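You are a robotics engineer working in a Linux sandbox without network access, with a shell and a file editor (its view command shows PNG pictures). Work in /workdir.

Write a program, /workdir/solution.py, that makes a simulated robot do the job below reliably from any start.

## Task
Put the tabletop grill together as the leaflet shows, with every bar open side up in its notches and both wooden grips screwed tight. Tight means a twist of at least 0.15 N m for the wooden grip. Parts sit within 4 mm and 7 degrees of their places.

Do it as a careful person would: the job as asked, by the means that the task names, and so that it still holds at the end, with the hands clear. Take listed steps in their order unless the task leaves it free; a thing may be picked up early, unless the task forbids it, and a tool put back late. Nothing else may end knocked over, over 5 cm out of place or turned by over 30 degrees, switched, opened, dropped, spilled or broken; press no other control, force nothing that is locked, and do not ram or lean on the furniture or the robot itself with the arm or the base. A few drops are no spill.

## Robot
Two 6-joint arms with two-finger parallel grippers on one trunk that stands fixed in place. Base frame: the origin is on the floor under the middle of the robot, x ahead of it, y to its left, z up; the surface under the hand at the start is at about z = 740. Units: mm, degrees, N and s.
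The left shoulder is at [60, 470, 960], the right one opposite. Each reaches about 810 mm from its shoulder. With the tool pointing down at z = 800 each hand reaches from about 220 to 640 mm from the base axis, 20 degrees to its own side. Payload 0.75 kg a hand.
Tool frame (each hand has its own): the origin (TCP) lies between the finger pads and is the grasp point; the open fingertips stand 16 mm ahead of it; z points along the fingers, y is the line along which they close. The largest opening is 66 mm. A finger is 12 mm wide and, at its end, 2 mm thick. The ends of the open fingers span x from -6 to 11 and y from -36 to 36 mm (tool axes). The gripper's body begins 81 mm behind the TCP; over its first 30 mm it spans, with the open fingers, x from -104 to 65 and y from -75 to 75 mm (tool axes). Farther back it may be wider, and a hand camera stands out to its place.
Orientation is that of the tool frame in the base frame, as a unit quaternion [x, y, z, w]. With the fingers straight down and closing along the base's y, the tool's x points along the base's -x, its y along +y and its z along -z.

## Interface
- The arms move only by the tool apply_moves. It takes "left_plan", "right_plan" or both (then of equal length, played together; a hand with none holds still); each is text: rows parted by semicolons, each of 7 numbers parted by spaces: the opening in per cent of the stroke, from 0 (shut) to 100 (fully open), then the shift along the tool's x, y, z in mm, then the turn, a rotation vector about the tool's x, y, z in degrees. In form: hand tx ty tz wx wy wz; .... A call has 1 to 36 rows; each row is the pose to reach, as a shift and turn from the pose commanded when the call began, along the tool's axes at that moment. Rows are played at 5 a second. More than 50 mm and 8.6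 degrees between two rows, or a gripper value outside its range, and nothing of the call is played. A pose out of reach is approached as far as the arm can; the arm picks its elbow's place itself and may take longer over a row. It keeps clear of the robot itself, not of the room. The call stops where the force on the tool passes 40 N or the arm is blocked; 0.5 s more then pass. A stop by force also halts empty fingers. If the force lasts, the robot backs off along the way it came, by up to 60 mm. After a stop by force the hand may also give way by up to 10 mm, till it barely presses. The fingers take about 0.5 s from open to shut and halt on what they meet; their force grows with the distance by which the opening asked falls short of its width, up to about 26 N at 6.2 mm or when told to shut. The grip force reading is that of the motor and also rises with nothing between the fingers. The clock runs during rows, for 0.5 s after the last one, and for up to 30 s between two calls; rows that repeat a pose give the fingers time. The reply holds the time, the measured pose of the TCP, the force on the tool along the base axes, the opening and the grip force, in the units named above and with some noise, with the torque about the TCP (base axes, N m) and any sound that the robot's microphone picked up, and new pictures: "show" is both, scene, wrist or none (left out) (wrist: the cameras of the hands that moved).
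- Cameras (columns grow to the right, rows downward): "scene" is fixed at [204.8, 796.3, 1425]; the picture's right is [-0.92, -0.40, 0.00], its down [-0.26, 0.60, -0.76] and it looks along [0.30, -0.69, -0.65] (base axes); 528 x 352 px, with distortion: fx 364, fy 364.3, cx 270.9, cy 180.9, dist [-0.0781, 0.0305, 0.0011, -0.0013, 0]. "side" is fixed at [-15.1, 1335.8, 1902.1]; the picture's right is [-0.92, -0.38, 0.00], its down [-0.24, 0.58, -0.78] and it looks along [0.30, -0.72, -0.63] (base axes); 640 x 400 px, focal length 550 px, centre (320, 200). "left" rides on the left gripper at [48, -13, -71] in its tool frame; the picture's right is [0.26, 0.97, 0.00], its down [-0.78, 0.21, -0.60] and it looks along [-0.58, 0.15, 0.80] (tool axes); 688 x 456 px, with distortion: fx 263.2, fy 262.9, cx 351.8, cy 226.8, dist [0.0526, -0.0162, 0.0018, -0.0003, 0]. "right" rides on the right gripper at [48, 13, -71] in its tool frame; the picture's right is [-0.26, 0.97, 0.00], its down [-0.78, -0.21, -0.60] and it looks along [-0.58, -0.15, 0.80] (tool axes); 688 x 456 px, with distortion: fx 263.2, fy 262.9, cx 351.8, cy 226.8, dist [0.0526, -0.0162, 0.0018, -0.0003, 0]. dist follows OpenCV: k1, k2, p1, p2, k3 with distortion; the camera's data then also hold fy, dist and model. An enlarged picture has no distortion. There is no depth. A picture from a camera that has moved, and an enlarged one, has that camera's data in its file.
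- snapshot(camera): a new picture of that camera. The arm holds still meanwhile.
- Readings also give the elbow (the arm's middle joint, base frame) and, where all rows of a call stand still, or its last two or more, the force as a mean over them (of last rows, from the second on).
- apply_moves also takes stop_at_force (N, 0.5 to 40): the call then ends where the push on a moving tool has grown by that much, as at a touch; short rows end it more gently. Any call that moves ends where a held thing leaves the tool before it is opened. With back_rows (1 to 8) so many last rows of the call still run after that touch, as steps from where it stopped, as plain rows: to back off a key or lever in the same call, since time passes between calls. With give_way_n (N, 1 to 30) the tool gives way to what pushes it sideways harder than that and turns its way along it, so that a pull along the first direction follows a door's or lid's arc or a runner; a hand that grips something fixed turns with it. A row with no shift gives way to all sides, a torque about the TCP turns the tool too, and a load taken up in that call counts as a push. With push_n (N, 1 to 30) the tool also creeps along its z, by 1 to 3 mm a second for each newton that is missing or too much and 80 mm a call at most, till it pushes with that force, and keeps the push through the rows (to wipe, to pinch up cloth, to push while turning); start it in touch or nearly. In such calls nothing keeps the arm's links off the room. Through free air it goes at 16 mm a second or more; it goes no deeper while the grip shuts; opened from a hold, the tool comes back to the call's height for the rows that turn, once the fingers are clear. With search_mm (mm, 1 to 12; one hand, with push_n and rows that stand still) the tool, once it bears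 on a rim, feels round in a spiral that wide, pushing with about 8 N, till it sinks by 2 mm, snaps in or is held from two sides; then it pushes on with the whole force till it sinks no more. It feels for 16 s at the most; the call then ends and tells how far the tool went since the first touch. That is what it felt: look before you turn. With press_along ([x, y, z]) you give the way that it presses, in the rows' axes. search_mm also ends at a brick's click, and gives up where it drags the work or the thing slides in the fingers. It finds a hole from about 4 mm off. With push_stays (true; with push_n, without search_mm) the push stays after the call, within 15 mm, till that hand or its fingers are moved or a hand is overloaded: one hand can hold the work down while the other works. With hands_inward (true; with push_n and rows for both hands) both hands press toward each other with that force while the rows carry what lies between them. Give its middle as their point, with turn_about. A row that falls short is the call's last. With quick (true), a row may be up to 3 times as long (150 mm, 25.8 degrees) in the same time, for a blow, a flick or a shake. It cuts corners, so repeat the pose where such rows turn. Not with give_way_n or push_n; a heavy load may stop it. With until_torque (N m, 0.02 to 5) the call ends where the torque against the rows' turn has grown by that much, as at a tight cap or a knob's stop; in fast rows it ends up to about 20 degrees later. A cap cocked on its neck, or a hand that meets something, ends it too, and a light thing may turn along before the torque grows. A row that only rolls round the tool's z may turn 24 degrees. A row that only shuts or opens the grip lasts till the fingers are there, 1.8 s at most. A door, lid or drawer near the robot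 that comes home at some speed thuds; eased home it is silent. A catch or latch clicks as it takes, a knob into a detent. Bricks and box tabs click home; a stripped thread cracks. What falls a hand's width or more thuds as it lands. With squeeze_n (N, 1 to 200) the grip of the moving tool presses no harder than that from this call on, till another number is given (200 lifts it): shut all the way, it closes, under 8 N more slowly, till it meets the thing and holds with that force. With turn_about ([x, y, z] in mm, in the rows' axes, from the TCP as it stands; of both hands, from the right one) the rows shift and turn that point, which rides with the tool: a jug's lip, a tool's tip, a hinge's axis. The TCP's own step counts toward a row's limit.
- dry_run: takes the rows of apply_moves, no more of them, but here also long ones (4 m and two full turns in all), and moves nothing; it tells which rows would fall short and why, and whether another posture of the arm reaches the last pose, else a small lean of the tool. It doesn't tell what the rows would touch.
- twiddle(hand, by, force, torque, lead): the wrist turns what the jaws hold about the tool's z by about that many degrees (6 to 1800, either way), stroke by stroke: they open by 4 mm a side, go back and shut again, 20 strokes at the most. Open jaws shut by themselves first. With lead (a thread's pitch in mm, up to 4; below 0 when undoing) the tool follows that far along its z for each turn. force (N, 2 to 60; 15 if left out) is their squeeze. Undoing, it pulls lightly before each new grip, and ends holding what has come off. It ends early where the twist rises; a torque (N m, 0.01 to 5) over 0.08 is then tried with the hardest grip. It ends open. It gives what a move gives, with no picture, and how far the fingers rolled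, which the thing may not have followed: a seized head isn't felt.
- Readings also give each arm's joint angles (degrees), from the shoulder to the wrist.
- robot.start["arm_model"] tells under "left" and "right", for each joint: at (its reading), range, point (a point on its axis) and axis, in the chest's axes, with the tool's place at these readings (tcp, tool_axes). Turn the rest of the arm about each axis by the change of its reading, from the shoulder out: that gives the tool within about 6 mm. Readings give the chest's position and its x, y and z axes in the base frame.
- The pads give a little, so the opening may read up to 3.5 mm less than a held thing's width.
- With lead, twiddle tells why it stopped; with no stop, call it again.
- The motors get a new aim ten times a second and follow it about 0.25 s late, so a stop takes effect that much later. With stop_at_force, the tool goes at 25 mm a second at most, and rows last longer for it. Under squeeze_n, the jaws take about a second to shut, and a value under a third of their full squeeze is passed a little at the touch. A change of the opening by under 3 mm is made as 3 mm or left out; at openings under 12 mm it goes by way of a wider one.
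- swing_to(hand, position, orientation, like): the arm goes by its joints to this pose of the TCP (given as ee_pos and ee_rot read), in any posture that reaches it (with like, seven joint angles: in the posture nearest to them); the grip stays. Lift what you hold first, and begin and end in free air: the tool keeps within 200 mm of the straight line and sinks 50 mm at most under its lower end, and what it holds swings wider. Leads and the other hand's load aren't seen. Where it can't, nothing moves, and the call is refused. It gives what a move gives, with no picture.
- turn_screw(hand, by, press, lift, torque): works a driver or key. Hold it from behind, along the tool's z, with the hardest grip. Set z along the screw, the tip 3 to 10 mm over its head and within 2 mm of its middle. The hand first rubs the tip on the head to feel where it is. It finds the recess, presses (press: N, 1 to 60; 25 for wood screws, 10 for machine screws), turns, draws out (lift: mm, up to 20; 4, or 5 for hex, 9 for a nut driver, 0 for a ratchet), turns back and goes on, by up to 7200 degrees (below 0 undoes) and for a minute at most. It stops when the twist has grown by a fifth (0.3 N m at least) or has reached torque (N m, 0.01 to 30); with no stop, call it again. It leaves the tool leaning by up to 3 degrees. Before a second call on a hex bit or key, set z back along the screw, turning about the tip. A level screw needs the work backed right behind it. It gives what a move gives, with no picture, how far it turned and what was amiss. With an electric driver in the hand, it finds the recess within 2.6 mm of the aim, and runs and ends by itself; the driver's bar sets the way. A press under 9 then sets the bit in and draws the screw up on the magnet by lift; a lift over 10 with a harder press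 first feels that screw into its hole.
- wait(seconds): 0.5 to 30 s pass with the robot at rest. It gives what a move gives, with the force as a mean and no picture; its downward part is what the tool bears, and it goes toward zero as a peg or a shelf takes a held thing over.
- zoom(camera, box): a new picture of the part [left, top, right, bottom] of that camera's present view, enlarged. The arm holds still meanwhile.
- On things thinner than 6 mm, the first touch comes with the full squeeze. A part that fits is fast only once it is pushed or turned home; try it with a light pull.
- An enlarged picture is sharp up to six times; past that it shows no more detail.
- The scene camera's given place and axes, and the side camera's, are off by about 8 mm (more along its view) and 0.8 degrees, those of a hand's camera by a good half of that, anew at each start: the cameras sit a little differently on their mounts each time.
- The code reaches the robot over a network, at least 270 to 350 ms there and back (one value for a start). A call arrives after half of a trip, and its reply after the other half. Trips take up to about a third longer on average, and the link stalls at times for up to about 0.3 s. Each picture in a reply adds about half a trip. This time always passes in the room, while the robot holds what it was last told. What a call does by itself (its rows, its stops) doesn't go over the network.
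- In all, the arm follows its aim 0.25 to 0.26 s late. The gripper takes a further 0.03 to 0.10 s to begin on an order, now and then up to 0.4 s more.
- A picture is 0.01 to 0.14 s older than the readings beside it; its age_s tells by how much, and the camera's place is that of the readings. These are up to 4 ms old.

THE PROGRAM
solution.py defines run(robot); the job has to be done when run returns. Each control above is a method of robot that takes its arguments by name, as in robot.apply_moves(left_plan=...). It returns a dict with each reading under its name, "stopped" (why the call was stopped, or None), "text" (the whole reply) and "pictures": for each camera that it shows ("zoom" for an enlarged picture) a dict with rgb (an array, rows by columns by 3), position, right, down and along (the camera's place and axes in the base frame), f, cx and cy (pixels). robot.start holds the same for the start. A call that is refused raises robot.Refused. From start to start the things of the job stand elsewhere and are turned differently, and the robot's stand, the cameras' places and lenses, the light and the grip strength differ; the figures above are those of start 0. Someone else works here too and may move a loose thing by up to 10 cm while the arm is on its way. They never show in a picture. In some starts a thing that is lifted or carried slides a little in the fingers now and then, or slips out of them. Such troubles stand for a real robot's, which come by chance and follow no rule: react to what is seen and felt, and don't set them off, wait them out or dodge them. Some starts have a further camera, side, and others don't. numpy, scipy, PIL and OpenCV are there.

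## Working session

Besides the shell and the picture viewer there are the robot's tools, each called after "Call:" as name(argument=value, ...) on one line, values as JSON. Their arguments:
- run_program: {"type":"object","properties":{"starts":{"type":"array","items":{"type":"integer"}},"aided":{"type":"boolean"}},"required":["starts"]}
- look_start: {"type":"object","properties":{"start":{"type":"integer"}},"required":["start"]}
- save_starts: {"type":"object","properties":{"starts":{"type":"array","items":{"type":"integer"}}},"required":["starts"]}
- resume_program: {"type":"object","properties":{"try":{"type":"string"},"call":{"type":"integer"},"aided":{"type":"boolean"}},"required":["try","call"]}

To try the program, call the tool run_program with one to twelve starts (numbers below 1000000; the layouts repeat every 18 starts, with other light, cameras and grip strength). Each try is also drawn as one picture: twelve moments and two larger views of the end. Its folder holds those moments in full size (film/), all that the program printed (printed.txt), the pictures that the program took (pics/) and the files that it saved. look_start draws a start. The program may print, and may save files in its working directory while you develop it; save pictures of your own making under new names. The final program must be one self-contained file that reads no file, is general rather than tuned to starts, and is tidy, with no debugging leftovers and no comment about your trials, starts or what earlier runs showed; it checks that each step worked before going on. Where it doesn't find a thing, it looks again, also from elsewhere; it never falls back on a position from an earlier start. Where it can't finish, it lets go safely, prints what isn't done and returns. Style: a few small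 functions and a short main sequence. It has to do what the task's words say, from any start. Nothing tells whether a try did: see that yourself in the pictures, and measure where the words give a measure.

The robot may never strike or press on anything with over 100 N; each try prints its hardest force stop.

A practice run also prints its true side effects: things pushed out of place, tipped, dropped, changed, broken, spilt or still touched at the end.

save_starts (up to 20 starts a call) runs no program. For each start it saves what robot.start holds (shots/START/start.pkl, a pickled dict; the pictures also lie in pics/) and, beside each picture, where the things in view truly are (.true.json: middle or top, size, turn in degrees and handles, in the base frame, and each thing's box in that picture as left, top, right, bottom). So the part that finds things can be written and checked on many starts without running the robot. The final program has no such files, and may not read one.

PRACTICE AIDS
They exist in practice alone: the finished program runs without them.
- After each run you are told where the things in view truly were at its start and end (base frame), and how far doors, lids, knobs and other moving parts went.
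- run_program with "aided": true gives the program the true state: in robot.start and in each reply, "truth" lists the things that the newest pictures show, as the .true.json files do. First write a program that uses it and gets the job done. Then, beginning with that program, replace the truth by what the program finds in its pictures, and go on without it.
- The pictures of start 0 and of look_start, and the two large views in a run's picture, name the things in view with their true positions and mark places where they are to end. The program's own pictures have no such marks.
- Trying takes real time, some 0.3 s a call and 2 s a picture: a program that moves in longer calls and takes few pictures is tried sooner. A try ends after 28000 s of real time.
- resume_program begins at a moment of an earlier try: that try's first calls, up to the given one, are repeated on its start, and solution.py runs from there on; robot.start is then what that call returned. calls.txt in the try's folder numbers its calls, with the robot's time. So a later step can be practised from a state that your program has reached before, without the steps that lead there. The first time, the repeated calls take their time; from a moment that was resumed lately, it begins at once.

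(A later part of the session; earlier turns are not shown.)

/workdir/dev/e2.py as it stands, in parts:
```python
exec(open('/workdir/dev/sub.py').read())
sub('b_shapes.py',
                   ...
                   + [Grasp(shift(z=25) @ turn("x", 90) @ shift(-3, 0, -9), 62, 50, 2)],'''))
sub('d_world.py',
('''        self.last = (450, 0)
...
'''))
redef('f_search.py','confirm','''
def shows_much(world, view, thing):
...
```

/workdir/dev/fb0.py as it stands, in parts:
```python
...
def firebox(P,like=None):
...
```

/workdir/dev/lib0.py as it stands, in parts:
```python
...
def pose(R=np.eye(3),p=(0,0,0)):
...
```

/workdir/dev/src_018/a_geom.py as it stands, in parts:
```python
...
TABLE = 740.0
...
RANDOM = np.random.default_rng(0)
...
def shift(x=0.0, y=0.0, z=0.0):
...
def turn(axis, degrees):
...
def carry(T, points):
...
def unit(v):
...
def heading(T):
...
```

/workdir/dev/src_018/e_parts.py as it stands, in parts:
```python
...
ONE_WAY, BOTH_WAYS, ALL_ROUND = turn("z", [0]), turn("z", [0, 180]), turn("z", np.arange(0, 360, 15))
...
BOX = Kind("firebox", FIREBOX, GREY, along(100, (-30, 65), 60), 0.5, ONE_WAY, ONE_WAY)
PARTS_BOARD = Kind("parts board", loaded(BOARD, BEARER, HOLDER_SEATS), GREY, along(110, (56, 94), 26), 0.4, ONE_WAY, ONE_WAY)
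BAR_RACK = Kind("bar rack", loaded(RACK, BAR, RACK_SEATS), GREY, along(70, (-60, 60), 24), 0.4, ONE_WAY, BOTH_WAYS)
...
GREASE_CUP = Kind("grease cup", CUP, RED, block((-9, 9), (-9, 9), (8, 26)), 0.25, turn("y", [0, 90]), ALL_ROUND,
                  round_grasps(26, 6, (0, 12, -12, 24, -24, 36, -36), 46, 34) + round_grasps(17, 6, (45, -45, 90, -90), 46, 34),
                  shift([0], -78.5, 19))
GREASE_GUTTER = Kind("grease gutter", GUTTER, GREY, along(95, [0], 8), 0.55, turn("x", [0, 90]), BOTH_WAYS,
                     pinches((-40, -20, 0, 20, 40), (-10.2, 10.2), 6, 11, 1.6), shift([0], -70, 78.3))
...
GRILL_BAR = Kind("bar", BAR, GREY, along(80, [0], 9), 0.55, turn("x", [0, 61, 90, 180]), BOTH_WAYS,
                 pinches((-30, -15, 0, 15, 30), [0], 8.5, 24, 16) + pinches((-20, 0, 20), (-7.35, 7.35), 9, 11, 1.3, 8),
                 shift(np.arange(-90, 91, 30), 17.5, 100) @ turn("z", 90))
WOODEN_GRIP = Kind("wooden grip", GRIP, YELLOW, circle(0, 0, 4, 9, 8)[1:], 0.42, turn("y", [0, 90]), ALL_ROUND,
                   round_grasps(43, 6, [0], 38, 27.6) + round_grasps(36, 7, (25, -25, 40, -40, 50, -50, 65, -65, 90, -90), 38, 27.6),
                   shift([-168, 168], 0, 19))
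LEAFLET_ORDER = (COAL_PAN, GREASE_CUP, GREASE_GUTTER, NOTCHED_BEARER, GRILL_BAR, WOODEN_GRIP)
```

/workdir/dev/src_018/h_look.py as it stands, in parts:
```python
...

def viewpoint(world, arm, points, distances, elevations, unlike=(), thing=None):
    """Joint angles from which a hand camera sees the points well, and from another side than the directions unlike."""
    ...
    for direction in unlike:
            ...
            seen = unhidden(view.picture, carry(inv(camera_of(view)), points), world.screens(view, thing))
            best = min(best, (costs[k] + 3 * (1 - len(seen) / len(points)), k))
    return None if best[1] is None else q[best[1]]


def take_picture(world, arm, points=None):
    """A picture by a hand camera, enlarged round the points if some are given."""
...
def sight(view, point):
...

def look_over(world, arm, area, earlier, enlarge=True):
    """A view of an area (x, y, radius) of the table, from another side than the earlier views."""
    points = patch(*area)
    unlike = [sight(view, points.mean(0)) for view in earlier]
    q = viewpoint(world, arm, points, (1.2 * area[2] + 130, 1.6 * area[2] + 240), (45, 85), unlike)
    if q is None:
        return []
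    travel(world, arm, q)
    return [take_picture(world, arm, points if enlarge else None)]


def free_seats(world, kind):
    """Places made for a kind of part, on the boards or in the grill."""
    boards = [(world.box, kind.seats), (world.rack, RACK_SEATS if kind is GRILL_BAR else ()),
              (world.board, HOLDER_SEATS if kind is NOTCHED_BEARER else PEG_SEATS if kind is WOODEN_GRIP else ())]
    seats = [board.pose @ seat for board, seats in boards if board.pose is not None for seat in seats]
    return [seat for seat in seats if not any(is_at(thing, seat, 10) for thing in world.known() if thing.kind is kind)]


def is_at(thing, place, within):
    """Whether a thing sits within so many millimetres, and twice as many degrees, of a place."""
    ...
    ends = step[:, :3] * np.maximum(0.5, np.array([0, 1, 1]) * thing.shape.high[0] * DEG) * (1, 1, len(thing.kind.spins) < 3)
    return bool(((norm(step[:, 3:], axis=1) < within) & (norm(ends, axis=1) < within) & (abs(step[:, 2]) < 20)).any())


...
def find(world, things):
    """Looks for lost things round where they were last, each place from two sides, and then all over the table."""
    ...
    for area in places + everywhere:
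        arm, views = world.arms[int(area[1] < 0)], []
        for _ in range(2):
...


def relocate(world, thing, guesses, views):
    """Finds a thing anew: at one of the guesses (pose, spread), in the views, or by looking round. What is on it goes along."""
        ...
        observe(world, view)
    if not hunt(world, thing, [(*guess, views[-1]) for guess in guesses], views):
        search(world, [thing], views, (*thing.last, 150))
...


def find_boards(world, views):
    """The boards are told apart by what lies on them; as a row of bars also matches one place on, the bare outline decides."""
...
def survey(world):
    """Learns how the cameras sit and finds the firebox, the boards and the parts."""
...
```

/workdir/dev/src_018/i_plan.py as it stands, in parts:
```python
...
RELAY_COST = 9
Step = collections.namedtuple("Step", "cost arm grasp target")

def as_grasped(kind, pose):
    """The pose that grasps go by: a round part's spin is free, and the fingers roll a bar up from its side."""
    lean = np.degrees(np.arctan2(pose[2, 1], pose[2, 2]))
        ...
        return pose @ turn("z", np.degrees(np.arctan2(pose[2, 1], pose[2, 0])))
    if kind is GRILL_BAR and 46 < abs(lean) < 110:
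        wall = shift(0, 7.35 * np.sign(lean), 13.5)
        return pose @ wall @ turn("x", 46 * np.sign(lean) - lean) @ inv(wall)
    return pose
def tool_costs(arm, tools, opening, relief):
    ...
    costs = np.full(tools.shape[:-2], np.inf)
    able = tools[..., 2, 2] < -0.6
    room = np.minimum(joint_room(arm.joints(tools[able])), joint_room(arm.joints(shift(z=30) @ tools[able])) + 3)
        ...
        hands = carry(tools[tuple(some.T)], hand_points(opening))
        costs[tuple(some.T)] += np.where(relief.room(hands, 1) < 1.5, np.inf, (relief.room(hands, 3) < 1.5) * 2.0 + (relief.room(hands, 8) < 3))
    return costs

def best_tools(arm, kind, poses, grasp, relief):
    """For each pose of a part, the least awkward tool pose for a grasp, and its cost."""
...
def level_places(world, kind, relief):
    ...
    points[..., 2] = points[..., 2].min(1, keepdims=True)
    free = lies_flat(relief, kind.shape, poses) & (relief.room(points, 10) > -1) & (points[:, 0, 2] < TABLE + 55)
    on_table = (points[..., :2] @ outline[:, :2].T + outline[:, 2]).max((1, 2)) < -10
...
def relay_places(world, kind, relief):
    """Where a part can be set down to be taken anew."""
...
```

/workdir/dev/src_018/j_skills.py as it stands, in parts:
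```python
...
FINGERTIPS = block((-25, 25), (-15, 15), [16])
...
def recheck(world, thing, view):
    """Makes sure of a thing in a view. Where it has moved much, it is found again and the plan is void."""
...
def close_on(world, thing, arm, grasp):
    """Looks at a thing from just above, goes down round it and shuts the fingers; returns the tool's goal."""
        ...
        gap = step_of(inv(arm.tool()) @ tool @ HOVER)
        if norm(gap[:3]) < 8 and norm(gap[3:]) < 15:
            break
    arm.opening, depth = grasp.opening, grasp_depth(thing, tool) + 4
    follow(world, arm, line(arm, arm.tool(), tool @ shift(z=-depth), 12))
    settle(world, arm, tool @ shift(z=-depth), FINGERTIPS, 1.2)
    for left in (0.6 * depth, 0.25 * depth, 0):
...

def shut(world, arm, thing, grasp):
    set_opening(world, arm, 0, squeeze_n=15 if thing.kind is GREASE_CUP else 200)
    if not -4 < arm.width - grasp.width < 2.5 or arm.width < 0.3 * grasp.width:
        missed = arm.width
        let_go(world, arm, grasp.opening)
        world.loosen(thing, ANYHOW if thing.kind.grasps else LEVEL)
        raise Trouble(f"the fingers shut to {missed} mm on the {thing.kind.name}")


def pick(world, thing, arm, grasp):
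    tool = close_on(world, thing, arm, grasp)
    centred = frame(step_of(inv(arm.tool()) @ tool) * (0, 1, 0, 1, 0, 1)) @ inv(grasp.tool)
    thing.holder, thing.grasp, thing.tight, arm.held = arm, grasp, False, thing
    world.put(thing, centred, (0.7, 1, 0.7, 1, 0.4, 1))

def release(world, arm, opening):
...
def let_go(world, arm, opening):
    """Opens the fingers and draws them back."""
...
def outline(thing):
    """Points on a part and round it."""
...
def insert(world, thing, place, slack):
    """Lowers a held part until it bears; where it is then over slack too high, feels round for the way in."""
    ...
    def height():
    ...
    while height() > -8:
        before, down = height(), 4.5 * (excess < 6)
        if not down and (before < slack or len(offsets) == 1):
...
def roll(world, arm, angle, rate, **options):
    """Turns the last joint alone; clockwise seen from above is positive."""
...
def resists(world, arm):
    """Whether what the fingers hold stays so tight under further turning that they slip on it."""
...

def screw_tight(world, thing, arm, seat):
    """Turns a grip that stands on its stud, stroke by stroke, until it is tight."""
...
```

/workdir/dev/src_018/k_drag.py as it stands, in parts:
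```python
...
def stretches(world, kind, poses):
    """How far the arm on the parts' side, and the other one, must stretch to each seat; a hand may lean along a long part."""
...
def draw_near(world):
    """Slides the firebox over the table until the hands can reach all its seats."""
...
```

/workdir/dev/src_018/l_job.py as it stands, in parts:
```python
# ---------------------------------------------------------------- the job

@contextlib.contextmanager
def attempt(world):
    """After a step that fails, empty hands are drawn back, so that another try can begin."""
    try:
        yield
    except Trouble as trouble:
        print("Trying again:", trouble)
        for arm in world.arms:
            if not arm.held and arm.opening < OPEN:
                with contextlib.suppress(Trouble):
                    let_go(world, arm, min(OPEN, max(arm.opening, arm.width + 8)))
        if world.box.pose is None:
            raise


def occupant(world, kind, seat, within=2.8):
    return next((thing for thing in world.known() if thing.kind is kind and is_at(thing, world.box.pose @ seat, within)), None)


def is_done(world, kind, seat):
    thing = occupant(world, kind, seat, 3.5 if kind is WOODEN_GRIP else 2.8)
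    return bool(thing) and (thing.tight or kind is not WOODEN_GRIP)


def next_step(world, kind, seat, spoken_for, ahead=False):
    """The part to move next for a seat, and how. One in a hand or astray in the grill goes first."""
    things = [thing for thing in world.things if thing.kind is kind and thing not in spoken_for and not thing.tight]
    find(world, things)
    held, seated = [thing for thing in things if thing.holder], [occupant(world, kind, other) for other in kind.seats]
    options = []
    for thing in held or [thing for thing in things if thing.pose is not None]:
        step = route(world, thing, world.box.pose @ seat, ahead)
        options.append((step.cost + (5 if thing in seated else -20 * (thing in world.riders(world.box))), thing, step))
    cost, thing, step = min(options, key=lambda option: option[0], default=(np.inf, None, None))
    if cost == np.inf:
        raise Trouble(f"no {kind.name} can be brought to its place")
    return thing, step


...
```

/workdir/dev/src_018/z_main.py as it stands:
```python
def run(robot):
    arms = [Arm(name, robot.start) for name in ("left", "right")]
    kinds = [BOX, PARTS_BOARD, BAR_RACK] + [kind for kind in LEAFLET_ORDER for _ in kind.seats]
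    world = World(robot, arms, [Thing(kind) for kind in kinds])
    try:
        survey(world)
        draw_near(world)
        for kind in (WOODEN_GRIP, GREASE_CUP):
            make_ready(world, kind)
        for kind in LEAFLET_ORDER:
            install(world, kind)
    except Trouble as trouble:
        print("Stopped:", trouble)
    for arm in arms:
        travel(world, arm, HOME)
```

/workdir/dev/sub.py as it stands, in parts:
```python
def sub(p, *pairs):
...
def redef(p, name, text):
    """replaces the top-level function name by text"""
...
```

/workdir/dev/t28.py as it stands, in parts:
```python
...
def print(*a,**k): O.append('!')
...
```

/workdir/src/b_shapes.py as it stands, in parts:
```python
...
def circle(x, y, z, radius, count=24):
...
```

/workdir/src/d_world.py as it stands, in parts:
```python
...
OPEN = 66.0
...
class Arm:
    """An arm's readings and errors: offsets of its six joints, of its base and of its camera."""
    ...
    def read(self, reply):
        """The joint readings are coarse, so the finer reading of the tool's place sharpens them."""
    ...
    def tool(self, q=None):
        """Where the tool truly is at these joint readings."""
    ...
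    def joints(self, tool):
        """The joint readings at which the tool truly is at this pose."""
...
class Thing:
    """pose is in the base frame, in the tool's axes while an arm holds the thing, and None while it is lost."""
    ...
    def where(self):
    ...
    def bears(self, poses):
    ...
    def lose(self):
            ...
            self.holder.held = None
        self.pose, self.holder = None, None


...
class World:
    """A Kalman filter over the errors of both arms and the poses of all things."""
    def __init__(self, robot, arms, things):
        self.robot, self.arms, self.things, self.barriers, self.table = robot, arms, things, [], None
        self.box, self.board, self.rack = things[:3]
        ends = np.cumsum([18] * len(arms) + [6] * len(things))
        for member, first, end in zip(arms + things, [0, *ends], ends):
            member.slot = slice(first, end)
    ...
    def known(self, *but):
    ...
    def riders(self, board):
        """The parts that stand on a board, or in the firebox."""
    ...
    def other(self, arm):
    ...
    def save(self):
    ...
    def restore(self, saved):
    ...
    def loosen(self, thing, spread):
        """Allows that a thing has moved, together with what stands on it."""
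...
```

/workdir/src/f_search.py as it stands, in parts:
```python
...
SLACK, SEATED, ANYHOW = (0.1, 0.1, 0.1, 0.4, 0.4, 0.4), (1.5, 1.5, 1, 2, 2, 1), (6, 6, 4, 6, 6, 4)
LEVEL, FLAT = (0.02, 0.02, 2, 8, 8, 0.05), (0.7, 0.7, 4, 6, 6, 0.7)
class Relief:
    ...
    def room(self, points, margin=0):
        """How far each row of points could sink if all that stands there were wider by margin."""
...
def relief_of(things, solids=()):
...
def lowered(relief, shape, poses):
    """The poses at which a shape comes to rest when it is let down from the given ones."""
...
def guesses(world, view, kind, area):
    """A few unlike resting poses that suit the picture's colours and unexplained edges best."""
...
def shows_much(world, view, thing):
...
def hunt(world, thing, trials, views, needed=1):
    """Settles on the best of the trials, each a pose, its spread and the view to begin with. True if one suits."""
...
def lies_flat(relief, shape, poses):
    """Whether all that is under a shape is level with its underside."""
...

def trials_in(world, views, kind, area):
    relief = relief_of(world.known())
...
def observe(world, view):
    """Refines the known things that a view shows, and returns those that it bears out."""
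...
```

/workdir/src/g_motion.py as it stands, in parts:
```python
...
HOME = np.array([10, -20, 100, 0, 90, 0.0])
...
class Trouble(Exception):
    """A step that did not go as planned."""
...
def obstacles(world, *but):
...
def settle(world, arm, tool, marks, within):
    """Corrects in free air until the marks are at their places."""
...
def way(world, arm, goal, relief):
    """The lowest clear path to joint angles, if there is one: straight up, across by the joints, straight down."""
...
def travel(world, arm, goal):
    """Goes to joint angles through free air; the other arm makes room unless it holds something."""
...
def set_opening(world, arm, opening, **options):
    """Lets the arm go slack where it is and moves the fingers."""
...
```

```bash
cd /workdir; for r in 018_start19 018_start30; do grep -E "END|PUT" runs/$r/log.txt | cut -c1-170; echo; done; sed -n 1,60p dev/t27.py
```

```text
[  63   156] PUT grip15 c=[266.8   5.5 765.1] yaw=66.9 tilt=0.4
[  93   212] PUT pan3 c=[417.9 -64.1 808.7] yaw=-93.0 tilt=0.3 seat0 [ 0.26 -0.01 -0.02 -1.28  1.13 -0.09]
[ 128   271] PUT cup4 c=[321.1 -59.4 776.1] yaw=176.6 tilt=0.6 seat0 [ 0.48  0.34 -0.45 -0.24 -0.86  0.11]
[ 180   348] PUT gutter5 c=[329.6 -61.4 827.2] yaw=-92.9 tilt=1.3 seat0 [1.3  0.03 0.05 0.44 0.39 0.69]
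[ 217   401] PUT bearer6 c=[466.8 -67.3 830.9] yaw=87.0 tilt=0.6 seat0 [ 0.58  0.06 -0.07  0.63  0.19  0.35]
[ 265   470] PUT bearer7 c=[367.2 -62.8 830.9] yaw=-92.9 tilt=0.7 seat1 [-0.74  0.04 -0.02 -0.06  0.11  0.34]
[ 301   533] PUT bar11 c=[420.6  -5.1 846.5] yaw=-2.7 tilt=1.8 seat1 [ 1.83 -0.3   0.19  0.89  0.7  -0.12]
[ 339   596] PUT bar11 c=[ 412.8 -155.8  846.6] yaw=-2.7 tilt=0.9 seat6 [-0.8   0.49  0.2   0.68 -0.48 -0.05]
[ 372   654] PUT bar12 c=[420.6  -6.1 846.8] yaw=-2.9 tilt=0.2 seat1 [ 0.18 -0.1   0.02  1.01 -0.47  0.14]
[ 410   720] PUT bar12 c=[ 413.8 -124.8  846.9] yaw=-3.0 tilt=0.1 seat5 [ 0.12  0.09 -0.04  0.21  0.72  0.23]
[ 456   798] PUT bar9 c=[420.9  -5.3 846.4] yaw=-3.1 tilt=0.4 seat1 [-0.13 -0.32 -0.17  1.31  0.55 -0.22]
[ 490   854] PUT bar9 c=[414.8 -94.9 847. ] yaw=-2.8 tilt=0.5 seat4 [ 0.5   0.09  0.1  -0.25  0.76  0.3 ]
[ 529   921] PUT bar13 c=[418.  -65.2 845.4] yaw=-3.0 tilt=0.2 seat3 [-0.02 -0.14 -0.02  1.58  0.61 -1.31]
[ 562   975] PUT bar14 c=[419.1 -35.3 845.1] yaw=-3.0 tilt=0.3 seat2 [-0.32 -0.11 -0.1   1.13  0.44 -1.54]
[ 593  1022] PUT bar8 c=[420.8  -5.1 846.5] yaw=-3.0 tilt=2.0 seat1 [ 2.01 -0.2  -0.08  1.42  1.05 -0.18]
[ 623  1069] PUT bar10 c=[421.5  25.  845.5] yaw=-3.0 tilt=0.3 seat0 [-0.23 -0.12 -0.05  0.54  0.88 -1.15]
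[ 690  1205] PUT grip15 c=[407.2 102.9 784.1] yaw=-92.9 tilt=0.3 seat0 [ 0.31 -0.07  0.01  0.08 -0.18  0.03]
[ 753  1323] PUT grip16 c=[ 390.4 -233.1  784.1] yaw=-92.9 tilt=0.3 seat1 [-0.24  0.17  0.02  0.42  0.2   0.04]
[ 755  1334] END firebox0 c=[398.8 -64.8 787.6] yaw=-92.9 tilt=0.0
[ 755  1334] END board1 c=[ 393.9 -394.5  749.7] yaw=0.1 tilt=0.0
[ 755  1334] END rack2 c=[368.3 277.  751. ] yaw=170.8 tilt=0.0
[ 755  1334] END pan3 c=[417.8 -64.7 808.3] yaw=-93.0 tilt=0.2 seat0 [ 0.19  0.03 -0.02 -1.14  1.57 -0.49]
[ 755  1334] END cup4 c=[320.7 -59.9 776.3] yaw=176.6 tilt=0.4 seat0 [ 0.34  0.27 -0.45 -0.31 -0.84  0.2 ]
[ 755  1334] END gutter5 c=[329.3 -61.7 826.8] yaw=-92.9 tilt=0.7 seat0 [0.67 0.03 0.01 0.48 0.54 0.19]
[ 755  1334] END bearer6 c=[466.4 -67.7 831. ] yaw=87.0 tilt=0.4 seat0 [ 0.4   0.03 -0.09  0.56 -0.06  0.41]
[ 755  1334] END bearer7 c=[366.8 -62.9 830.9] yaw=-93.0 tilt=0.2 seat1 [-0.26 -0.04 -0.01 -0.23  0.41  0.37]
[ 755  1334] END bar8 c=[420.9  -4.9 845.5] yaw=-3.0 tilt=2.5 seat1 [ 2.53 -0.12 -0.01  1.54  1.25 -1.17]
[ 755  1334] END bar9 c=[414.2 -95.2 846.2] yaw=-2.8 tilt=0.3 seat4 [ 0.32 -0.    0.12 -0.56  0.51 -0.45]
[ 755  1334] END bar10 c=[421.6  25.1 845.4] yaw=-3.0 tilt=0.2 seat0 [ 0.07 -0.14 -0.02  0.65  0.99 -1.24]
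[ 755  1334] END bar11 c=[ 413.1 -155.1  846.3] yaw=-2.9 tilt=1.0 seat6 [-0.95 -0.07  0.06  1.43  0.47 -0.42]
[ 755  1334] END bar12 c=[ 413.5 -124.9  846.6] yaw=-2.9 tilt=0.2 seat5 [ 0.22 -0.02  0.03  0.28  0.79 -0.04]
[ 755  1334] END bar13 c=[417.9 -65.1 846.2] yaw=-3.0 tilt=0.7 seat3 [-0.67 -0.08 -0.02  1.63  0.65 -0.44]
[ 755  1334] END bar14 c=[419.  -35.  846.2] yaw=-2.9 tilt=0.2 seat2 [-0.24 -0.02  0.04  1.14  0.8  -0.49]
[ 755  1334] END grip15 c=[407.2 102.9 784.1] yaw=-92.9 tilt=0.3 seat0 [ 0.3  -0.05  0.    0.1  -0.14  0.03]
[ 755  1334] END grip16 c=[ 390.4 -233.1  784.1] yaw=-92.9 tilt=0.3 seat1 [-0.24  0.17  0.02  0.42  0.2   0.04]

[ 114   231] PUT grip15 c=[257.8 -85.3 766.6] yaw=68.5 tilt=0.2
[ 147   289] PUT cup4 c=[309.9 -95.4 757.3] yaw=-54.6 tilt=0.3
[ 180   344] PUT pan3 c=[407.6 109.6 808.6] yaw=-148.4 tilt=0.4 seat0 [ 0.43 -0.14 -0.06 -1.54  0.25 -0.18]
[ 227   413] PUT cup4 c=[355.8 191.  776.2] yaw=-148.3 tilt=0.3 seat0 [-0.23  0.09  0.01 -0.17 -0.61  0.18]
[ 257   464] PUT gutter5 c=[356.9  77.4 843.7] yaw=-78.8 tilt=0.8
[ 291   515] PUT gutter5 c=[360.4 183.4 826.8] yaw=-148.4 tilt=0.2 seat0 [ 0.15  0.06 -0.04 -0.12 -0.1   0.2 ]
[ 326   569] PUT bearer7 c=[380.9 151.8 830.5] yaw=-148.4 tilt=0.4 seat1 [ 0.39 -0.06 -0.05 -1.05  0.13  0.01]
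[ 368   625] PUT bearer6 c=[ 396.  -149.3  766.8] yaw=0.9 tilt=0.8
[ 417   680] PUT bearer6 c=[ 402.6 -152.   766.7] yaw=0.7 tilt=0.6
[ 452   722] PUT bearer6 c=[ 400.2 -151.4  767.3] yaw=0.7 tilt=0.9
[ 492   768] PUT bearer6 c=[ 404.5 -148.8  766.4] yaw=0.7 tilt=0.5
[ 533   823] PUT bearer6 c=[434.2  64.8 829.3] yaw=-148.4 tilt=0.5 seat0 [-0.52  0.01 -0.03 -1.04  2.09 -1.22]
[ 566   874] PUT bar12 c=[483.4 155.7 847.1] yaw=-58.5 tilt=1.8 seat0 [ 1.84 -0.18 -0.13  0.85  0.85  0.43]
[ 600   926] PUT bar14 c=[457.7 140.6 846.5] yaw=-58.8 tilt=0.4 seat1 [ 0.11 -0.34 -0.49  0.28  0.89 -0.09]
[ 631   968] PUT bar13 c=[432.2 125.6 846.4] yaw=-58.3 tilt=0.8 seat2 [ 0.84  0.04  0.07 -0.44  1.49 -0.27]
[ 666  1021] PUT bar11 c=[406.4 109.3 847.1] yaw=-58.8 tilt=0.7 seat3 [ 0.54 -0.39 -0.49 -0.02  0.97  0.44]
[ 699  1072] PUT bar8 c=[381.   93.1 846.9] yaw=-58.7 tilt=1.0 seat4 [ 0.95 -0.32 -0.31  0.48  0.91  0.27]
[ 731  1116] PUT bar10 c=[355.5  77.5 846.5] yaw=-58.4 tilt=3.6 seat5 [ 3.66 -0.11 -0.05  0.31  1.33 -0.16]
[ 763  1165] PUT bar9 c=[330.5  60.8 846.6] yaw=-57.9 tilt=1.2 seat6 [ 1.17  0.31  0.41  1.41  1.   -0.13]
[ 851  1340] PUT grip15 c=[540.  211.4 784.1] yaw=-148.4 tilt=0.1 seat0 [-0.07  0.02 -0.   -0.22  0.67  0.1 ]
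[ 932  1485] PUT grip16 c=[253.3  34.9 784.5] yaw=-148.3 tilt=0.5 seat1 [-0.44 -0.16  0.    0.52  0.3   0.4 ]
[ 937  1499] END firebox0 c=[396.4 123.7 787.6] yaw=-148.4 tilt=0.0
[ 937  1499] END board1 c=[ 402.8 -245.5  749.7] yaw=0.9 tilt=0.0
[ 937  1499] END rack2 c=[407.1 434.  751. ] yaw=154.9 tilt=0.0
[ 937  1499] END pan3 c=[406.9 109.4 808.4] yaw=-148.4 tilt=0.3 seat0 [ 0.31 -0.02 -0.05 -1.41  0.31 -0.41]
[ 937  1499] END cup4 c=[355.1 190.9 776.4] yaw=-148.3 tilt=0.1 seat0 [-0.09  0.12  0.02 -0.16 -0.42  0.38]
[ 937  1499] END gutter5 c=[359.8 183.6 826.7] yaw=-148.4 tilt=0.1 seat0 [ 0.11  0.05 -0.07 -0.29 -0.22  0.11]
[ 937  1499] END bearer6 c=[432.9  66.5 830.8] yaw=-148.4 tilt=0.2 seat0 [-0.24 -0.05 -0.05 -0.97  0.29  0.23]
[ 937  1499] END bearer7 c=[380.2 151.9 830.9] yaw=-148.4 tilt=0.3 seat1 [ 0.33  0.   -0.07 -0.93  0.11  0.36]
[ 937  1499] END bar8 c=[381.   93.2 846.6] yaw=-58.4 tilt=0.8 seat4 [ 0.75 -0.16 -0.07  0.4   0.92 -0.08]
[ 937  1499] END bar9 c=[330.4  61.1 846.6] yaw=-58.3 tilt=0.9 seat6 [ 0.87 -0.04  0.09  1.12  1.05 -0.11]
[ 937  1499] END bar10 c=[355.7  77.8 846.6] yaw=-58.4 tilt=3.6 seat5 [ 3.66 -0.15 -0.04  0.23  1.61 -0.04]
[ 937  1499] END bar11 c=[406.4 109.2 846.4] yaw=-58.4 tilt=0.2 seat3 [ 0.1  -0.15 -0.1   0.16  0.9  -0.26]
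[ 937  1499] END bar12 c=[483.5 155.8 846.3] yaw=-58.4 tilt=0.6 seat0 [ 0.64 -0.12 -0.07  0.89  1.08 -0.39]
[ 937  1499] END bar13 c=[431.8 125.5 846.5] yaw=-58.3 tilt=0.4 seat2 [ 0.38 -0.04  0.02 -0.44  1.03 -0.18]
[ 937  1499] END bar14 c=[457.7 140.5 846.4] yaw=-58.5 tilt=0.1 seat1 [ 0.01 -0.13 -0.12  0.33  0.96 -0.31]
[ 937  1499] END grip15 c=[539.9 211.4 784.1] yaw=-148.4 tilt=0.1 seat0 [-0.08  0.01 -0.   -0.15  0.62  0.09]
[ 937  1499] END grip16 c=[253.3  34.9 784.5] yaw=-148.3 tilt=0.5 seat1 [-0.44 -0.16  0.    0.52  0.3   0.4 ]

# offline drag + routes from the true layouts
exec(open('lay.py').read().split("if __name__=='__main__': montage")[0]); load_src('defghijk')
KN={k.name.split()[-1]:k for k in LEAFLET_ORDER}
def truepose(t):
    sh=KN[t['name'].split()[-1]].shape; R=turn('z',t['yaw']+(90 if sh is BAR else 0))
    if sh is GRIP and t['tilt']: R=R@turn('y',t['tilt'])
    if sh is BAR and t['tilt']>30: R=R@turn('x',61)
    if sh is BAR: return shift(*t['centre'])@R@shift(z=-6.5)
    return shift(*t['centre'])@R@shift(*-sh.middle)
def trueworld(s):
    st=pickle.load(open(f'../shots/{s}/start.pkl','rb')); arms=[Arm(h,st) for h in('left','right')]
    for a in arms: a.q=HOME.copy()
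    tr=[t for t in truths(s) if t['name'].split()[-1] in KN]; parts=[Thing(KN[t['name'].split()[-1]]) for t in tr]
    w=World(None,arms,[Thing(k) for k in(BOX,PARTS_BOARD,BAR_RACK)]+parts)
    for t,m,sh in zip(w.things,marks(s),(FIREBOX,BOARD,RACK)): t.pose=m[1]; t.shape=sh
    w.barriers=leaflet_room(w.box); w.table=np.concatenate([carry(b.pose,b.shape.corners)[:,:2] for b in w.known()])
    for p,t in zip(parts,tr): p.pose=truepose(t); p.last=tuple(p.pose[:2,3])
    return w
def simdrag(w,c=130):
    global GYRATION
    P=[]; o=[]
    for _ in range(14):
        if shortfall(w,w.box.pose)==0: break
        spot,target=plan_drag(w)
        if spot is None: o.append('stuck'); break
        p=(w.box.pose@spot)[None,:3,3]; d=(target@spot)[None,:3,3]-p; T=w.box.pose[None]; g=GYRATION; GYRATION=c
        for k in range(7): T=trailed(T,p+k*d/7,d/7)
        GYRATION=g; w.box.pose=T[0]; P.append(T[0]); o.append(f"{remoteness(p).min():.0f}:{norm(d):.0f}/{drag_map(w)(T)[0][0]:.0f}")
    return P,o
if __name__=='__main__':
    ims=[]
    for s in map(int,sys.argv[2:]):
        w=trueworld(s); t0=time.time(); s0=shortfall(w,w.box.pose); P,o=simdrag(w,float(sys.argv[1]))
        print(s,round(s0),'->',round(shortfall(w,w.box.pose)),*o,round(time.time()-t0),flush=True)
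        if P: ims.append(top(s,[(T,(170,200,255)) for T in P[:-1]]+[(P[-1],(255,0,0))]))
    montage(ims,4,.75)
```

```bash
cd /workdir; cat > dev/e3.py <<'EOF'
exec(open('/workdir/dev/sub.py').read())
sub('h_look.py',
("""            best = min(best, (costs[k] + 3 * (1 - len(seen) / len(points)), k))
    return None if best[1] is None else q[best[1]]
""","""            cost = costs[k] + 3 * (1 - len(seen) / len(points))
            if cost < best[0] and way(world, arm, q[k], relief):
                best = (cost, q[k])
    return best[1]
"""),
("def viewpoint(world, arm, points, distances, elevations, unlike=(), thing=None):","def viewpoint(world, arm, points, distances, elevations, unlike, thing=None):"),
("""    return bool(((norm(step[:, 3:], axis=1) < within) & (norm(ends, axis=1) < within) & (abs(step[:, 2]) < 20)).any())""",
"""    gaps = np.maximum(norm(step[:, 3:] * (0.8, 0.8, 1), axis=1), norm(ends, axis=1))
    return bool(((gaps < within) & (abs(step[:, 2]) < 20)).any())"""))
redef('h_look.py','patch','')
redef('h_look.py','look_over','''
def look_over(world, arm, area, earlier, enlarge=True):
    """A list with a view of an area (x, y, radius) from another side than the earlier views; empty if there is none."""
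    points = np.concatenate([circle(*area[:2], 0, share * area[2], 8)[1:] for share in (0.5, 1)])
    points[:, 2] = np.maximum(TABLE + 20, 3 - relief_of(world.known()).room(points[:, None], 10))
    unlike = [sight(view, points.mean(0)) for view in earlier]
    q = viewpoint(world, arm, points, (1.2 * area[2] + 120, 1.6 * area[2] + 240), (45, 85), unlike)
    if q is None:
        return []
    travel(world, arm, q)
    return [take_picture(world, arm, np.concatenate([points, points - (0, 0, 25)]) if enlarge else None)]


def looker(world, y):
    """The arm on that side, unless its hand is full."""
    arm = world.arms[int(y < 0)]
    return world.other(arm) if arm.held and abs(y) < 250 else arm
''')
redef('h_look.py','search','''
def verify(world, thing, guess, views):
    """Takes a closer look from another side at what may be a thing. True if both sides agree on its pose."""
    kind, centre = thing.kind, carry(guess, thing.shape.middle[None])[0]
    close = look_over(world, looker(world, centre[1]), (*centre[:2], thing.shape.radius + 25), views[-1:])
    for view in close:
        observe(world, view)
    relief = relief_of(world.known() if kind.grasps else [])
    turns = (turn("z", heading(guess)) @ BOTH_WAYS[:, None] @ kind.stances).reshape(-1, 4, 4)
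    poses = [guess, *lowered(relief, thing.shape, shift(*centre) @ turns @ shift(*-thing.shape.middle))]
    trials = [(pose, leeway(relief, kind, pose), view) for view in close for pose in poses]
    return hunt(world, thing, trials + trials_in(world, close, kind, (*centre[:2], 60)), views + close, needed=2)


def spot(world, thing, views, area):
    """Tries to find a lost thing anywhere in an area of the last view. True if it is found."""
    before = world.save()
    if not hunt(world, thing, trials_in(world, views[-1:], thing.kind, area), views):
        return False
    guess = thing.pose
    world.restore(before)
    return verify(world, thing, guess, views)


def search(world, things, views, area):
    """Tries to find lost things in the views, first in their seats and then anywhere in an area."""
    for anywhere in (False, True):
        failed = []
        for thing in things:
            if thing.pose is None and thing.kind.name not in failed:
                seats = [(seat, SEATED, view) for view in views[-1:] for seat in free_seats(world, thing.kind)]
                if not (spot(world, thing, views, area) if anywhere else hunt(world, thing, seats, views)):
                    failed.append(thing.kind.name)
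''')
sub('h_look.py',
("arm, views = world.arms[int(area[1] < 0)], []","arm, views = looker(world, area[1]), []"),
("[(*guess, views[-1]) for guess in guesses]","[(*guess, view) for view in views[-1:] for guess in guesses]"),
("""def find_boards(world, views):""",'''def inspect(world):
    """Looks at the grill from two sides. A part that should show but does not is looked for anew."""
    views, shown, matched = [], [], []
    for arm in world.arms:
        for view in look_over(world, arm, (*world.box.pose[:2, 3], 150), views):
            views.append(view)
            matched += observe(world, view)
            shown += [part for part in world.riders(world.box) if shows_much(world, view, part)]
    for thing in [world.box] + world.riders(world.box):
        if thing not in matched and (thing in shown or thing is world.box):
            close = look_over(world, looker(world, thing.pose[1, 3]), (*thing.pose[:2, 3], thing.shape.radius + 25), views)
            if not any(thing in observe(world, view) for view in close):
                return relocate(world, thing, [(thing.pose, ANYHOW if thing.kind.grasps else LEVEL)], close)


def find_boards(world, views):'''))
redef('f_search.py','trials_in','''
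def leeway(relief, kind, pose):
    """How far the true pose may be from a guess at which a thing rests."""
    return LEVEL if not kind.grasps else FLAT if lies_flat(relief, kind.shape, pose) else ANYHOW


def trials_in(world, views, kind, area):
    relief = relief_of(world.known())
    found = [(score, pose, view) for view in views for score, pose in guesses(world, view, kind, area)]
    found.sort(key=lambda guess: -guess[0])
    return [(pose, leeway(relief, kind, pose), view) for score, pose, view in found
            if score > (0.6 if kind.grasps else 0.35) * found[0][0]]
''')
sub('d_world.py',("        self.pose, self.holder = None, None\n","        self.pose, self.holder, self.tight = None, None, False\n"))
EOF
python3 dev/e3.py; grep -n "patch(" src/*.py; grep -n "\bspot\b" src/*.py | head -30
```

```text
src/h_look.py:93:def spot(world, thing, views, area):
src/h_look.py:110:                if not (spot(world, thing, views, area) if anywhere else hunt(world, thing, seats, views)):
src/k_drag.py:61:    """A beam search over runs of straight pulls at the walls; returns the first pull's spot and end pose."""
src/k_drag.py:66:        run, spot, pull = grid(np.arange(len(poses)), np.arange(len(WALL_SPOTS)), np.arange(len(pulls)))
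src/k_drag.py:68:        points = (pose @ WALL_SPOTS[spot])[:, :3, 3]
src/k_drag.py:73:            ends.append((pose, cost, cost + 3 * lacking + 2 * crowding, run, spot))
src/k_drag.py:74:        pose, cost, total, run, spot = (np.concatenate(column) for column in zip(*ends[1:]))
src/k_drag.py:79:        firsts = [firsts[run[k]] if firsts else (WALL_SPOTS[spot[k]], pose[k]) for k in keep]
src/k_drag.py:84:def drag(world, spot, target):
src/k_drag.py:85:    """Pinches the firebox's wall at a spot and draws it toward a pose."""
src/k_drag.py:87:    grasps = [grasp._replace(tool=spot @ spin @ grasp.tool) for grasp in pinches([0], [0], 0, 18, 3) for spin in BOTH_WAYS]
src/k_drag.py:96:        guesses = [tip @ turn("z", angle) @ shift(*-(target @ spot)[:2, 3]) @ target for angle in (0, -5, 5, -10, 10)]
src/k_drag.py:104:        spot, target = plan_drag(world) if shortfall(world, world.box.pose) else (None, None)
src/k_drag.py:105:        if spot is None:
src/k_drag.py:108:            drag(world, spot, target)
```

```bash
cd /workdir; cat > dev/e4.py <<'EOF'
exec(open('/workdir/dev/sub.py').read())
sub('h_look.py',("def spot(world","def discover(world"),("(spot(world, thing","(discover(world, thing"),
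("                return relocate(world, thing, [(thing.pose, ANYHOW","                relocate(world, thing, [(thing.pose, ANYHOW"))
sub('i_plan.py',
('Step = collections.namedtuple("Step", "cost arm grasp target")','''FLOORS = TABLE + np.array([0, 8, 17, 50])
Step = collections.namedtuple("Step", "cost arm grasp board place final")'''),
("and the fingers roll a bar up from its side.","and the fingers roll a channel up from its side."),
("""    if kind is GRILL_BAR and 46 < abs(lean) < 110:
        wall = shift(0, 7.35 * np.sign(lean), 13.5)
""","""    if (kind is GRILL_BAR or kind is GREASE_GUTTER) and 46 < abs(lean) < 110:
        wall = shift(0, (kind.shape.high[1] - 0.7) * np.sign(lean), kind.shape.high[2] - 4)
"""),
("able = tools[..., 2, 2] < -0.6","able = tools[..., 2, 2] < -0.55"),
("""        costs[tuple(some.T)] += np.where(relief.room(hands, 1) < 1.5, np.inf, (relief.room(hands, 3) < 1.5) * 2.0 + (relief.room(hands, 8) < 3))
""","""        blocked = (relief.room(hands, 1) < 1.5) | (hands[..., 0].min(-1) < 125)
        costs[tuple(some.T)] += np.where(blocked, np.inf, (relief.room(hands, 3) < 1.5) * 2.0 + (relief.room(hands, 8) < 3))
"""),
("(points[:, 0, 2] < TABLE + 55)","(abs(points[:, :1, 2] - FLOORS).min(1) < 1.5)"))
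redef('i_plan.py','route','''
def step_to(world, cost, arm, grasp, target, final=False):
    """A step whose target goes by the board that bears it."""
    board = next((board for board in world.known() if not board.kind.grasps and board.bears(target)), world.box)
    return Step(cost, arm, grasp, board, inv(board.pose) @ target, final)


def route(world, thing, goal, ahead=False):
    """The first step of the cheapest way to bring a part to its goal, with up to three relays. After failures other ways
    get a chance. A part that is made ready ahead of its turn has to wait beside the firebox."""
    kind, relief = thing.kind, obstacles(world, thing)
    ways = [(arm, grasp) for arm in world.arms for grasp in kind.grasps]
    if thing.holder:
        ways.append((thing.holder, thing.grasp._replace(tool=inv(thing.pose))))

    def costs_at(poses):
        return np.array([best_tools(arm, kind, poses, grasp, relief)[1] for arm, grasp in ways])

    own = np.array([grasp.cost for _, grasp in ways]) + 2 * thing.failures * RANDOM.random(len(ways))
    last_leg = costs_at(goal[None])[:, 0]
    if kind is WOODEN_GRIP:
        last_leg += [0 if grasp.tool[2, 2] < -0.99 else np.inf for _, grasp in ways]
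    if thing.holder:
        begin = np.r_[np.full(len(ways) - 1, np.inf), 0]
    else:
        begin = costs_at(as_grasped(kind, thing.pose)[None])[:, 0] + own
    direct = last_leg + (np.inf if ahead and (thing.holder or world.box.bears(thing.pose)) else 0)
    onward, targets = direct, np.array([goal] * len(ways))
    places = relay_places(world, kind, relief) if (begin + direct).min() > RELAY_COST + 3 else []
    if len(places):
        at_places = costs_at(places)
        rest = (at_places + (own + last_leg)[:, None]).min(0) + np.where(ahead & world.box.bears(places), np.inf, 0)
        for _ in range(3):
            by_relay = at_places + rest + RELAY_COST
            rest = np.minimum(rest, (at_places + (own + by_relay.min(1))[:, None]).min(0))
        onward = np.minimum(direct, by_relay.min(1))
        targets[onward < direct] = places[by_relay.argmin(1)][onward < direct]
    best = (begin + onward).argmin()
    arm, grasp = ways[best]
    target = best_tools(arm, kind, targets[[best]], grasp, relief)[0][0] @ inv(grasp.tool)
    return step_to(world, (begin + onward)[best], arm, grasp, target, onward[best] == direct[best])
''')

sub('j_skills.py',
("""        if norm(gap[:3]) < 8 and norm(gap[3:]) < 15:
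            break
""","""        if norm(gap[:3]) < 8 and norm(gap[3:]) < 15:
            break
    else:
        raise Trouble(f"the hand does not get over the {thing.kind.name}")
"""),
("""    thing.holder, thing.grasp, thing.tight, arm.held = arm, grasp, False, thing
""","""    thing.holder, thing.grasp, thing.source, arm.held = arm, grasp, arm.tool() @ centred, thing
"""),
("before, down = height(), 4.5 * (excess < 6)","before, down = height(), min(4.5, 7.5 - excess) * (excess < 6)"))
redef('j_skills.py','shut','''
def shut(world, arm, thing, grasp):
    """Shuts the fingers and makes sure by their opening that they have met the thing."""
    set_opening(world, arm, 0, squeeze_n=15 if thing.kind is GREASE_CUP else 200)
    width = arm.width
    if not max(grasp.width - 4, min(0.7, grasp.width - 1.5)) < width < grasp.width + 2.5:
        let_go(world, arm, max(grasp.opening, min(OPEN, width + 8)))
        if thing.kind.grasps:
            thing.lose()
        else:
            world.loosen(thing, LEVEL)
        raise Trouble(f"the fingers shut to {width} mm on the {thing.kind.name}")
''')
redef('j_skills.py','watch','''
def watch(world, thing, board):
    """Measures how a part sits in the fingers, and the board under it, by the hand's own camera and by the other's."""
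    arm, other = thing.holder, world.other(thing.holder)
    world.loosen(thing, (0.3, 4, 0.3, 3, 0.1, 3))
    views = [take_picture(world, arm)]
    matched = observe(world, views[0])
    unlike = [unit(thing.where()[:3, 0] * sign) for sign in (1, -1)] if thing.kind.spins is BOTH_WAYS else []
    for _ in range(3):
        points, around = outline(thing)
        q = viewpoint(world, other, points, (220, 480), (25, 60), unlike, thing)
        if q is None:
            break
        travel(world, other, q)
        views.append(take_picture(world, other, around))
        seen = observe(world, views[-1])
        matched += seen
        if thing in seen:
            break
        unlike.append(sight(views[-1], points.mean(0)))
        world.loosen(thing, (1, 10, 1, 6, 0.2, 6))
    if board not in matched and board.bears(thing.where()):
        for view in look_over(world, other, (*board.pose[:2, 3], 170), [], enlarge=False):
            recheck(world, board, view)
''')
redef('j_skills.py','lower','''
def lower(world, thing, step, slack):
    """Carries a held part to the step's place, checks on it there and lets it down. True if it went all the way."""
    arm, target = thing.holder, step.board.pose @ step.place
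    lift = shift(z=8 - obstacles(world).room(carry(target, thing.shape.skin), 5))
    travel(world, arm, arm.joints(lift @ target @ inv(thing.pose)))
    watch(world, thing, step.board)
    return insert(world, thing, step.board.pose @ step.place, slack)
''')
redef('j_skills.py','leave','''
def leave(world, thing, step):
    """Lets go of a part and sees where it has come to rest."""
    let_go(world, step.arm, step.grasp.opening)
    views = [take_picture(world, step.arm), take_picture(world, world.other(step.arm), outline(thing)[1])]
    relocate(world, thing, [(step.board.pose @ step.place, SEATED), (thing.pose, ANYHOW)], views)
''')
redef('j_skills.py','screw_tight','''
def screw_tight(world, thing, step):
    """Turns a grip that stands on its stud, stroke by stroke. True once it is tight."""
    arm, upright = step.arm, step.board.pose @ step.place @ shift(z=55) @ turn("y", 180)
    for _ in range(10):
        if roll(world, arm, 148, 15, until_torque=0.12) and resists(world, arm):
            return True
        release(world, arm, 34)
        roll(world, arm, -160, 22)
        settle(world, arm, upright @ turn("z", heading(inv(upright) @ arm.tool())), FINGERTIPS, 1.8)
        shut(world, arm, thing, step.grasp)
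    return False
''')
open('/workdir/src/l_job.py','w').write('''# ---------------------------------------------------------------- the job

@contextlib.contextmanager
def attempt(world):
    """After a step that fails, empty hands are drawn back, so that another try can begin."""
    try:
        yield
    except Trouble as trouble:
        print("A step failed:", trouble)
        for arm in world.arms:
            if not arm.held and arm.opening < OPEN:
                with contextlib.suppress(Trouble):
                    let_go(world, arm, min(OPEN, max(arm.opening, arm.width + 8)))
        if world.box.pose is None:
            raise


def occupant(world, kind, seat, within=3):
    return next((thing for thing in world.known() if thing.kind is kind and is_at(thing, world.box.pose @ seat, within)), None)


def is_done(world, kind, seat):
    thing = occupant(world, kind, seat)
    return bool(thing) and (thing.tight or kind is not WOODEN_GRIP)


def missing(world, kinds):
    return [kind.name for kind in kinds for seat in kind.seats if not is_done(world, kind, seat)]


def put_back(world, thing):
    step = step_to(world, 0, thing.holder, thing.grasp, thing.source)
    lower(world, thing, step, 6)
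    leave(world, thing, step)


def next_step(world, kind, seat, spoken_for, ahead=False):
    """The part to move next for a seat, and how. One in a hand or astray in the grill goes first."""
    goal, things = world.box.pose @ seat, [thing for thing in world.things if thing.kind is kind and thing not in spoken_for]
    for thing in [arm.held for arm in world.arms if arm.held]:
        step = thing in things and route(world, thing, goal, ahead)
        if step and step.cost < np.inf and thing.failures % 3:
            return thing, step
        put_back(world, thing)
    find(world, things)
    options, others = [], [other for other in kind.seats if not np.allclose(other, seat)]
    seated = [occupant(world, kind, other, 8 if kind is WOODEN_GRIP else 3) for other in others]
    for thing in things:
        if thing.pose is not None and not (kind is WOODEN_GRIP and thing in seated):
            step = route(world, thing, world.box.pose @ seat, ahead)
            options.append((step.cost + (5 if thing in seated else -20 * (thing in world.riders(world.box))), thing, step))
    cost, thing, step = min(options, key=lambda option: option[0], default=(np.inf, None, None))
    if cost == np.inf:
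        world.tries[kind.name] += 3
        raise Trouble(f"no {kind.name} can be brought to its place")
    return thing, step


def move_part(world, thing, step):
    """Takes a part one step on its way, to a relay or to its seat. A grip is screwed on there."""
    screwed = step.final and thing.kind is WOODEN_GRIP
    thing.failures += 1
    if screwed and is_at(thing, step.board.pose @ step.place, 8):
        close_on(world, thing, step.arm, step.grasp)
    else:
        if not thing.holder:
            pick(world, thing, step.arm, step.grasp)
        screwed &= lower(world, thing, step, 9 if screwed else 6 if thing.kind.spins is ALL_ROUND and not step.final else 2)
    tight = screwed and screw_tight(world, thing, step)
    leave(world, thing, step)
    thing.tight = tight
    thing.failures -= is_at(thing, step.board.pose @ step.place, 3 if step.final else 10)


def make_ready(world, kind):
    """Passes parts to the hand that is to fit them, while the empty firebox can still serve for that."""
    ready = []
    for _ in range(5 * len(kind.seats)):
        with attempt(world):
            if len(ready) < len(kind.seats):
                thing, step = next_step(world, kind, kind.seats[len(ready)], ready, ahead=True)
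                if step.final:
                    ready.append(thing)
                else:
                    move_part(world, thing, step)
    world.tries.clear()


def install(world, kind):
    """Fills a kind's seats, the farthest first, until each part is seen to sit in its place or too many tries are spent."""
    seats = kind.seats[np.argsort(-stretches(world, kind, world.box.pose)[0])]
    while world.tries[kind.name] < 3 * len(seats) + 10:
        filled = list(itertools.takewhile(lambda seat: is_done(world, kind, seat), seats))
        if len(filled) == len(seats):
            return
        world.tries[kind.name] += 1
        with attempt(world):
            move_part(world, *next_step(world, kind, seats[len(filled)], [occupant(world, kind, seat) for seat in filled]))


def assemble(world, kinds):
    """Fits what is missing of these kinds, in their order, and looks the work over."""
    for _ in range(3):
        for kind in kinds:
            install(world, kind)
        with attempt(world):
            inspect(world)
        if not missing(world, kinds):
            return


def retire(world):
    """Sets down what a hand still holds, takes both hands away and tells what is not done."""
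    for arm in world.arms:
        with contextlib.suppress(Trouble):
            if arm.held and world.box.pose is not None:
                put_back(world, arm.held)
        with contextlib.suppress(Trouble):
            if arm.opening < OPEN:
                let_go(world, arm, OPEN)
        with contextlib.suppress(Trouble):
            travel(world, arm, HOME)
    left = [kind.name for kind in LEAFLET_ORDER] if world.box.pose is None else missing(world, LEAFLET_ORDER)
    print("Not done: " + ", ".join(left) if left else "The grill is put together.")


''')
open('/workdir/src/z_main.py','w').write('''def run(robot):
    arms = [Arm(name, robot.start) for name in ("left", "right")]
    kinds = [BOX, PARTS_BOARD, BAR_RACK] + [kind for kind in LEAFLET_ORDER for _ in kind.seats]
    world = World(robot, arms, [Thing(kind) for kind in kinds])
    try:
        survey(world)
        draw_near(world)
        for kind in (WOODEN_GRIP, GREASE_CUP):
            make_ready(world, kind)
        for stage in range(len(LEAFLET_ORDER)):
            assemble(world, LEAFLET_ORDER[:stage + 1])
    except Trouble as trouble:
        print("Stopped:", trouble)
    retire(world)
''')
sub('d_world.py',("        self.box, self.board, self.rack = things[:3]\n","        self.box, self.board, self.rack = things[:3]\n        self.tries = collections.Counter()\n"))
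EOF
python3 dev/e4.py; dev/mk.sh
```

```text
1809 solution.py
```

```bash
cd /workdir; grep -h "inserted" runs/01[3-8]*/log.txt | awk '{print $0}' | grep -c True; grep -A0 "inserted False" runs/018*/log.txt | cut -c1-170; grep -h "inserted True" runs/018*/log.txt | awk '{print $(NF)}' | tr -d ']' | sort -n | tr '\n' ' '
```

```text
56
runs/018_start19/log.txt:[ 173   339] inserted False gutter5 [-0.67 -0.3   0.07  1.11  0.45  4.9 ]
--
runs/018_start19/log.txt:[ 258   462] inserted False bearer7 [ 0.1   0.08  0.34  1.06 -1.96 20.06]
--
runs/018_start30/log.txt:[ 220   405] inserted False cup4 [-0.2   0.19 -0.3   6.36  0.4   4.1 ]
--
runs/018_start34/log.txt:[ 207   478] inserted False pan3 [ -3.04   0.28  -4.98   3.55 -17.07  64.03]
-10.45 -2.24 -2.23 -2.03 -1.74 -1.53 -1.48 -1.26 -1.14 -0.66 -0.61 -0.56 -0.46 -0.43 -0.41 -0.37 -0.34 -0.27 -0.25 -0.22 -0.19 -0.18 -0.15 -0.07 -0.07 -0.02     0.02 0.03 0.05 0.12 0.12 0.14 0.28 0.31 0.34 0.47 0.47 0.78 0.79 0.93 1.69 2.36 2.84 4.91 4.95 7.81 
```

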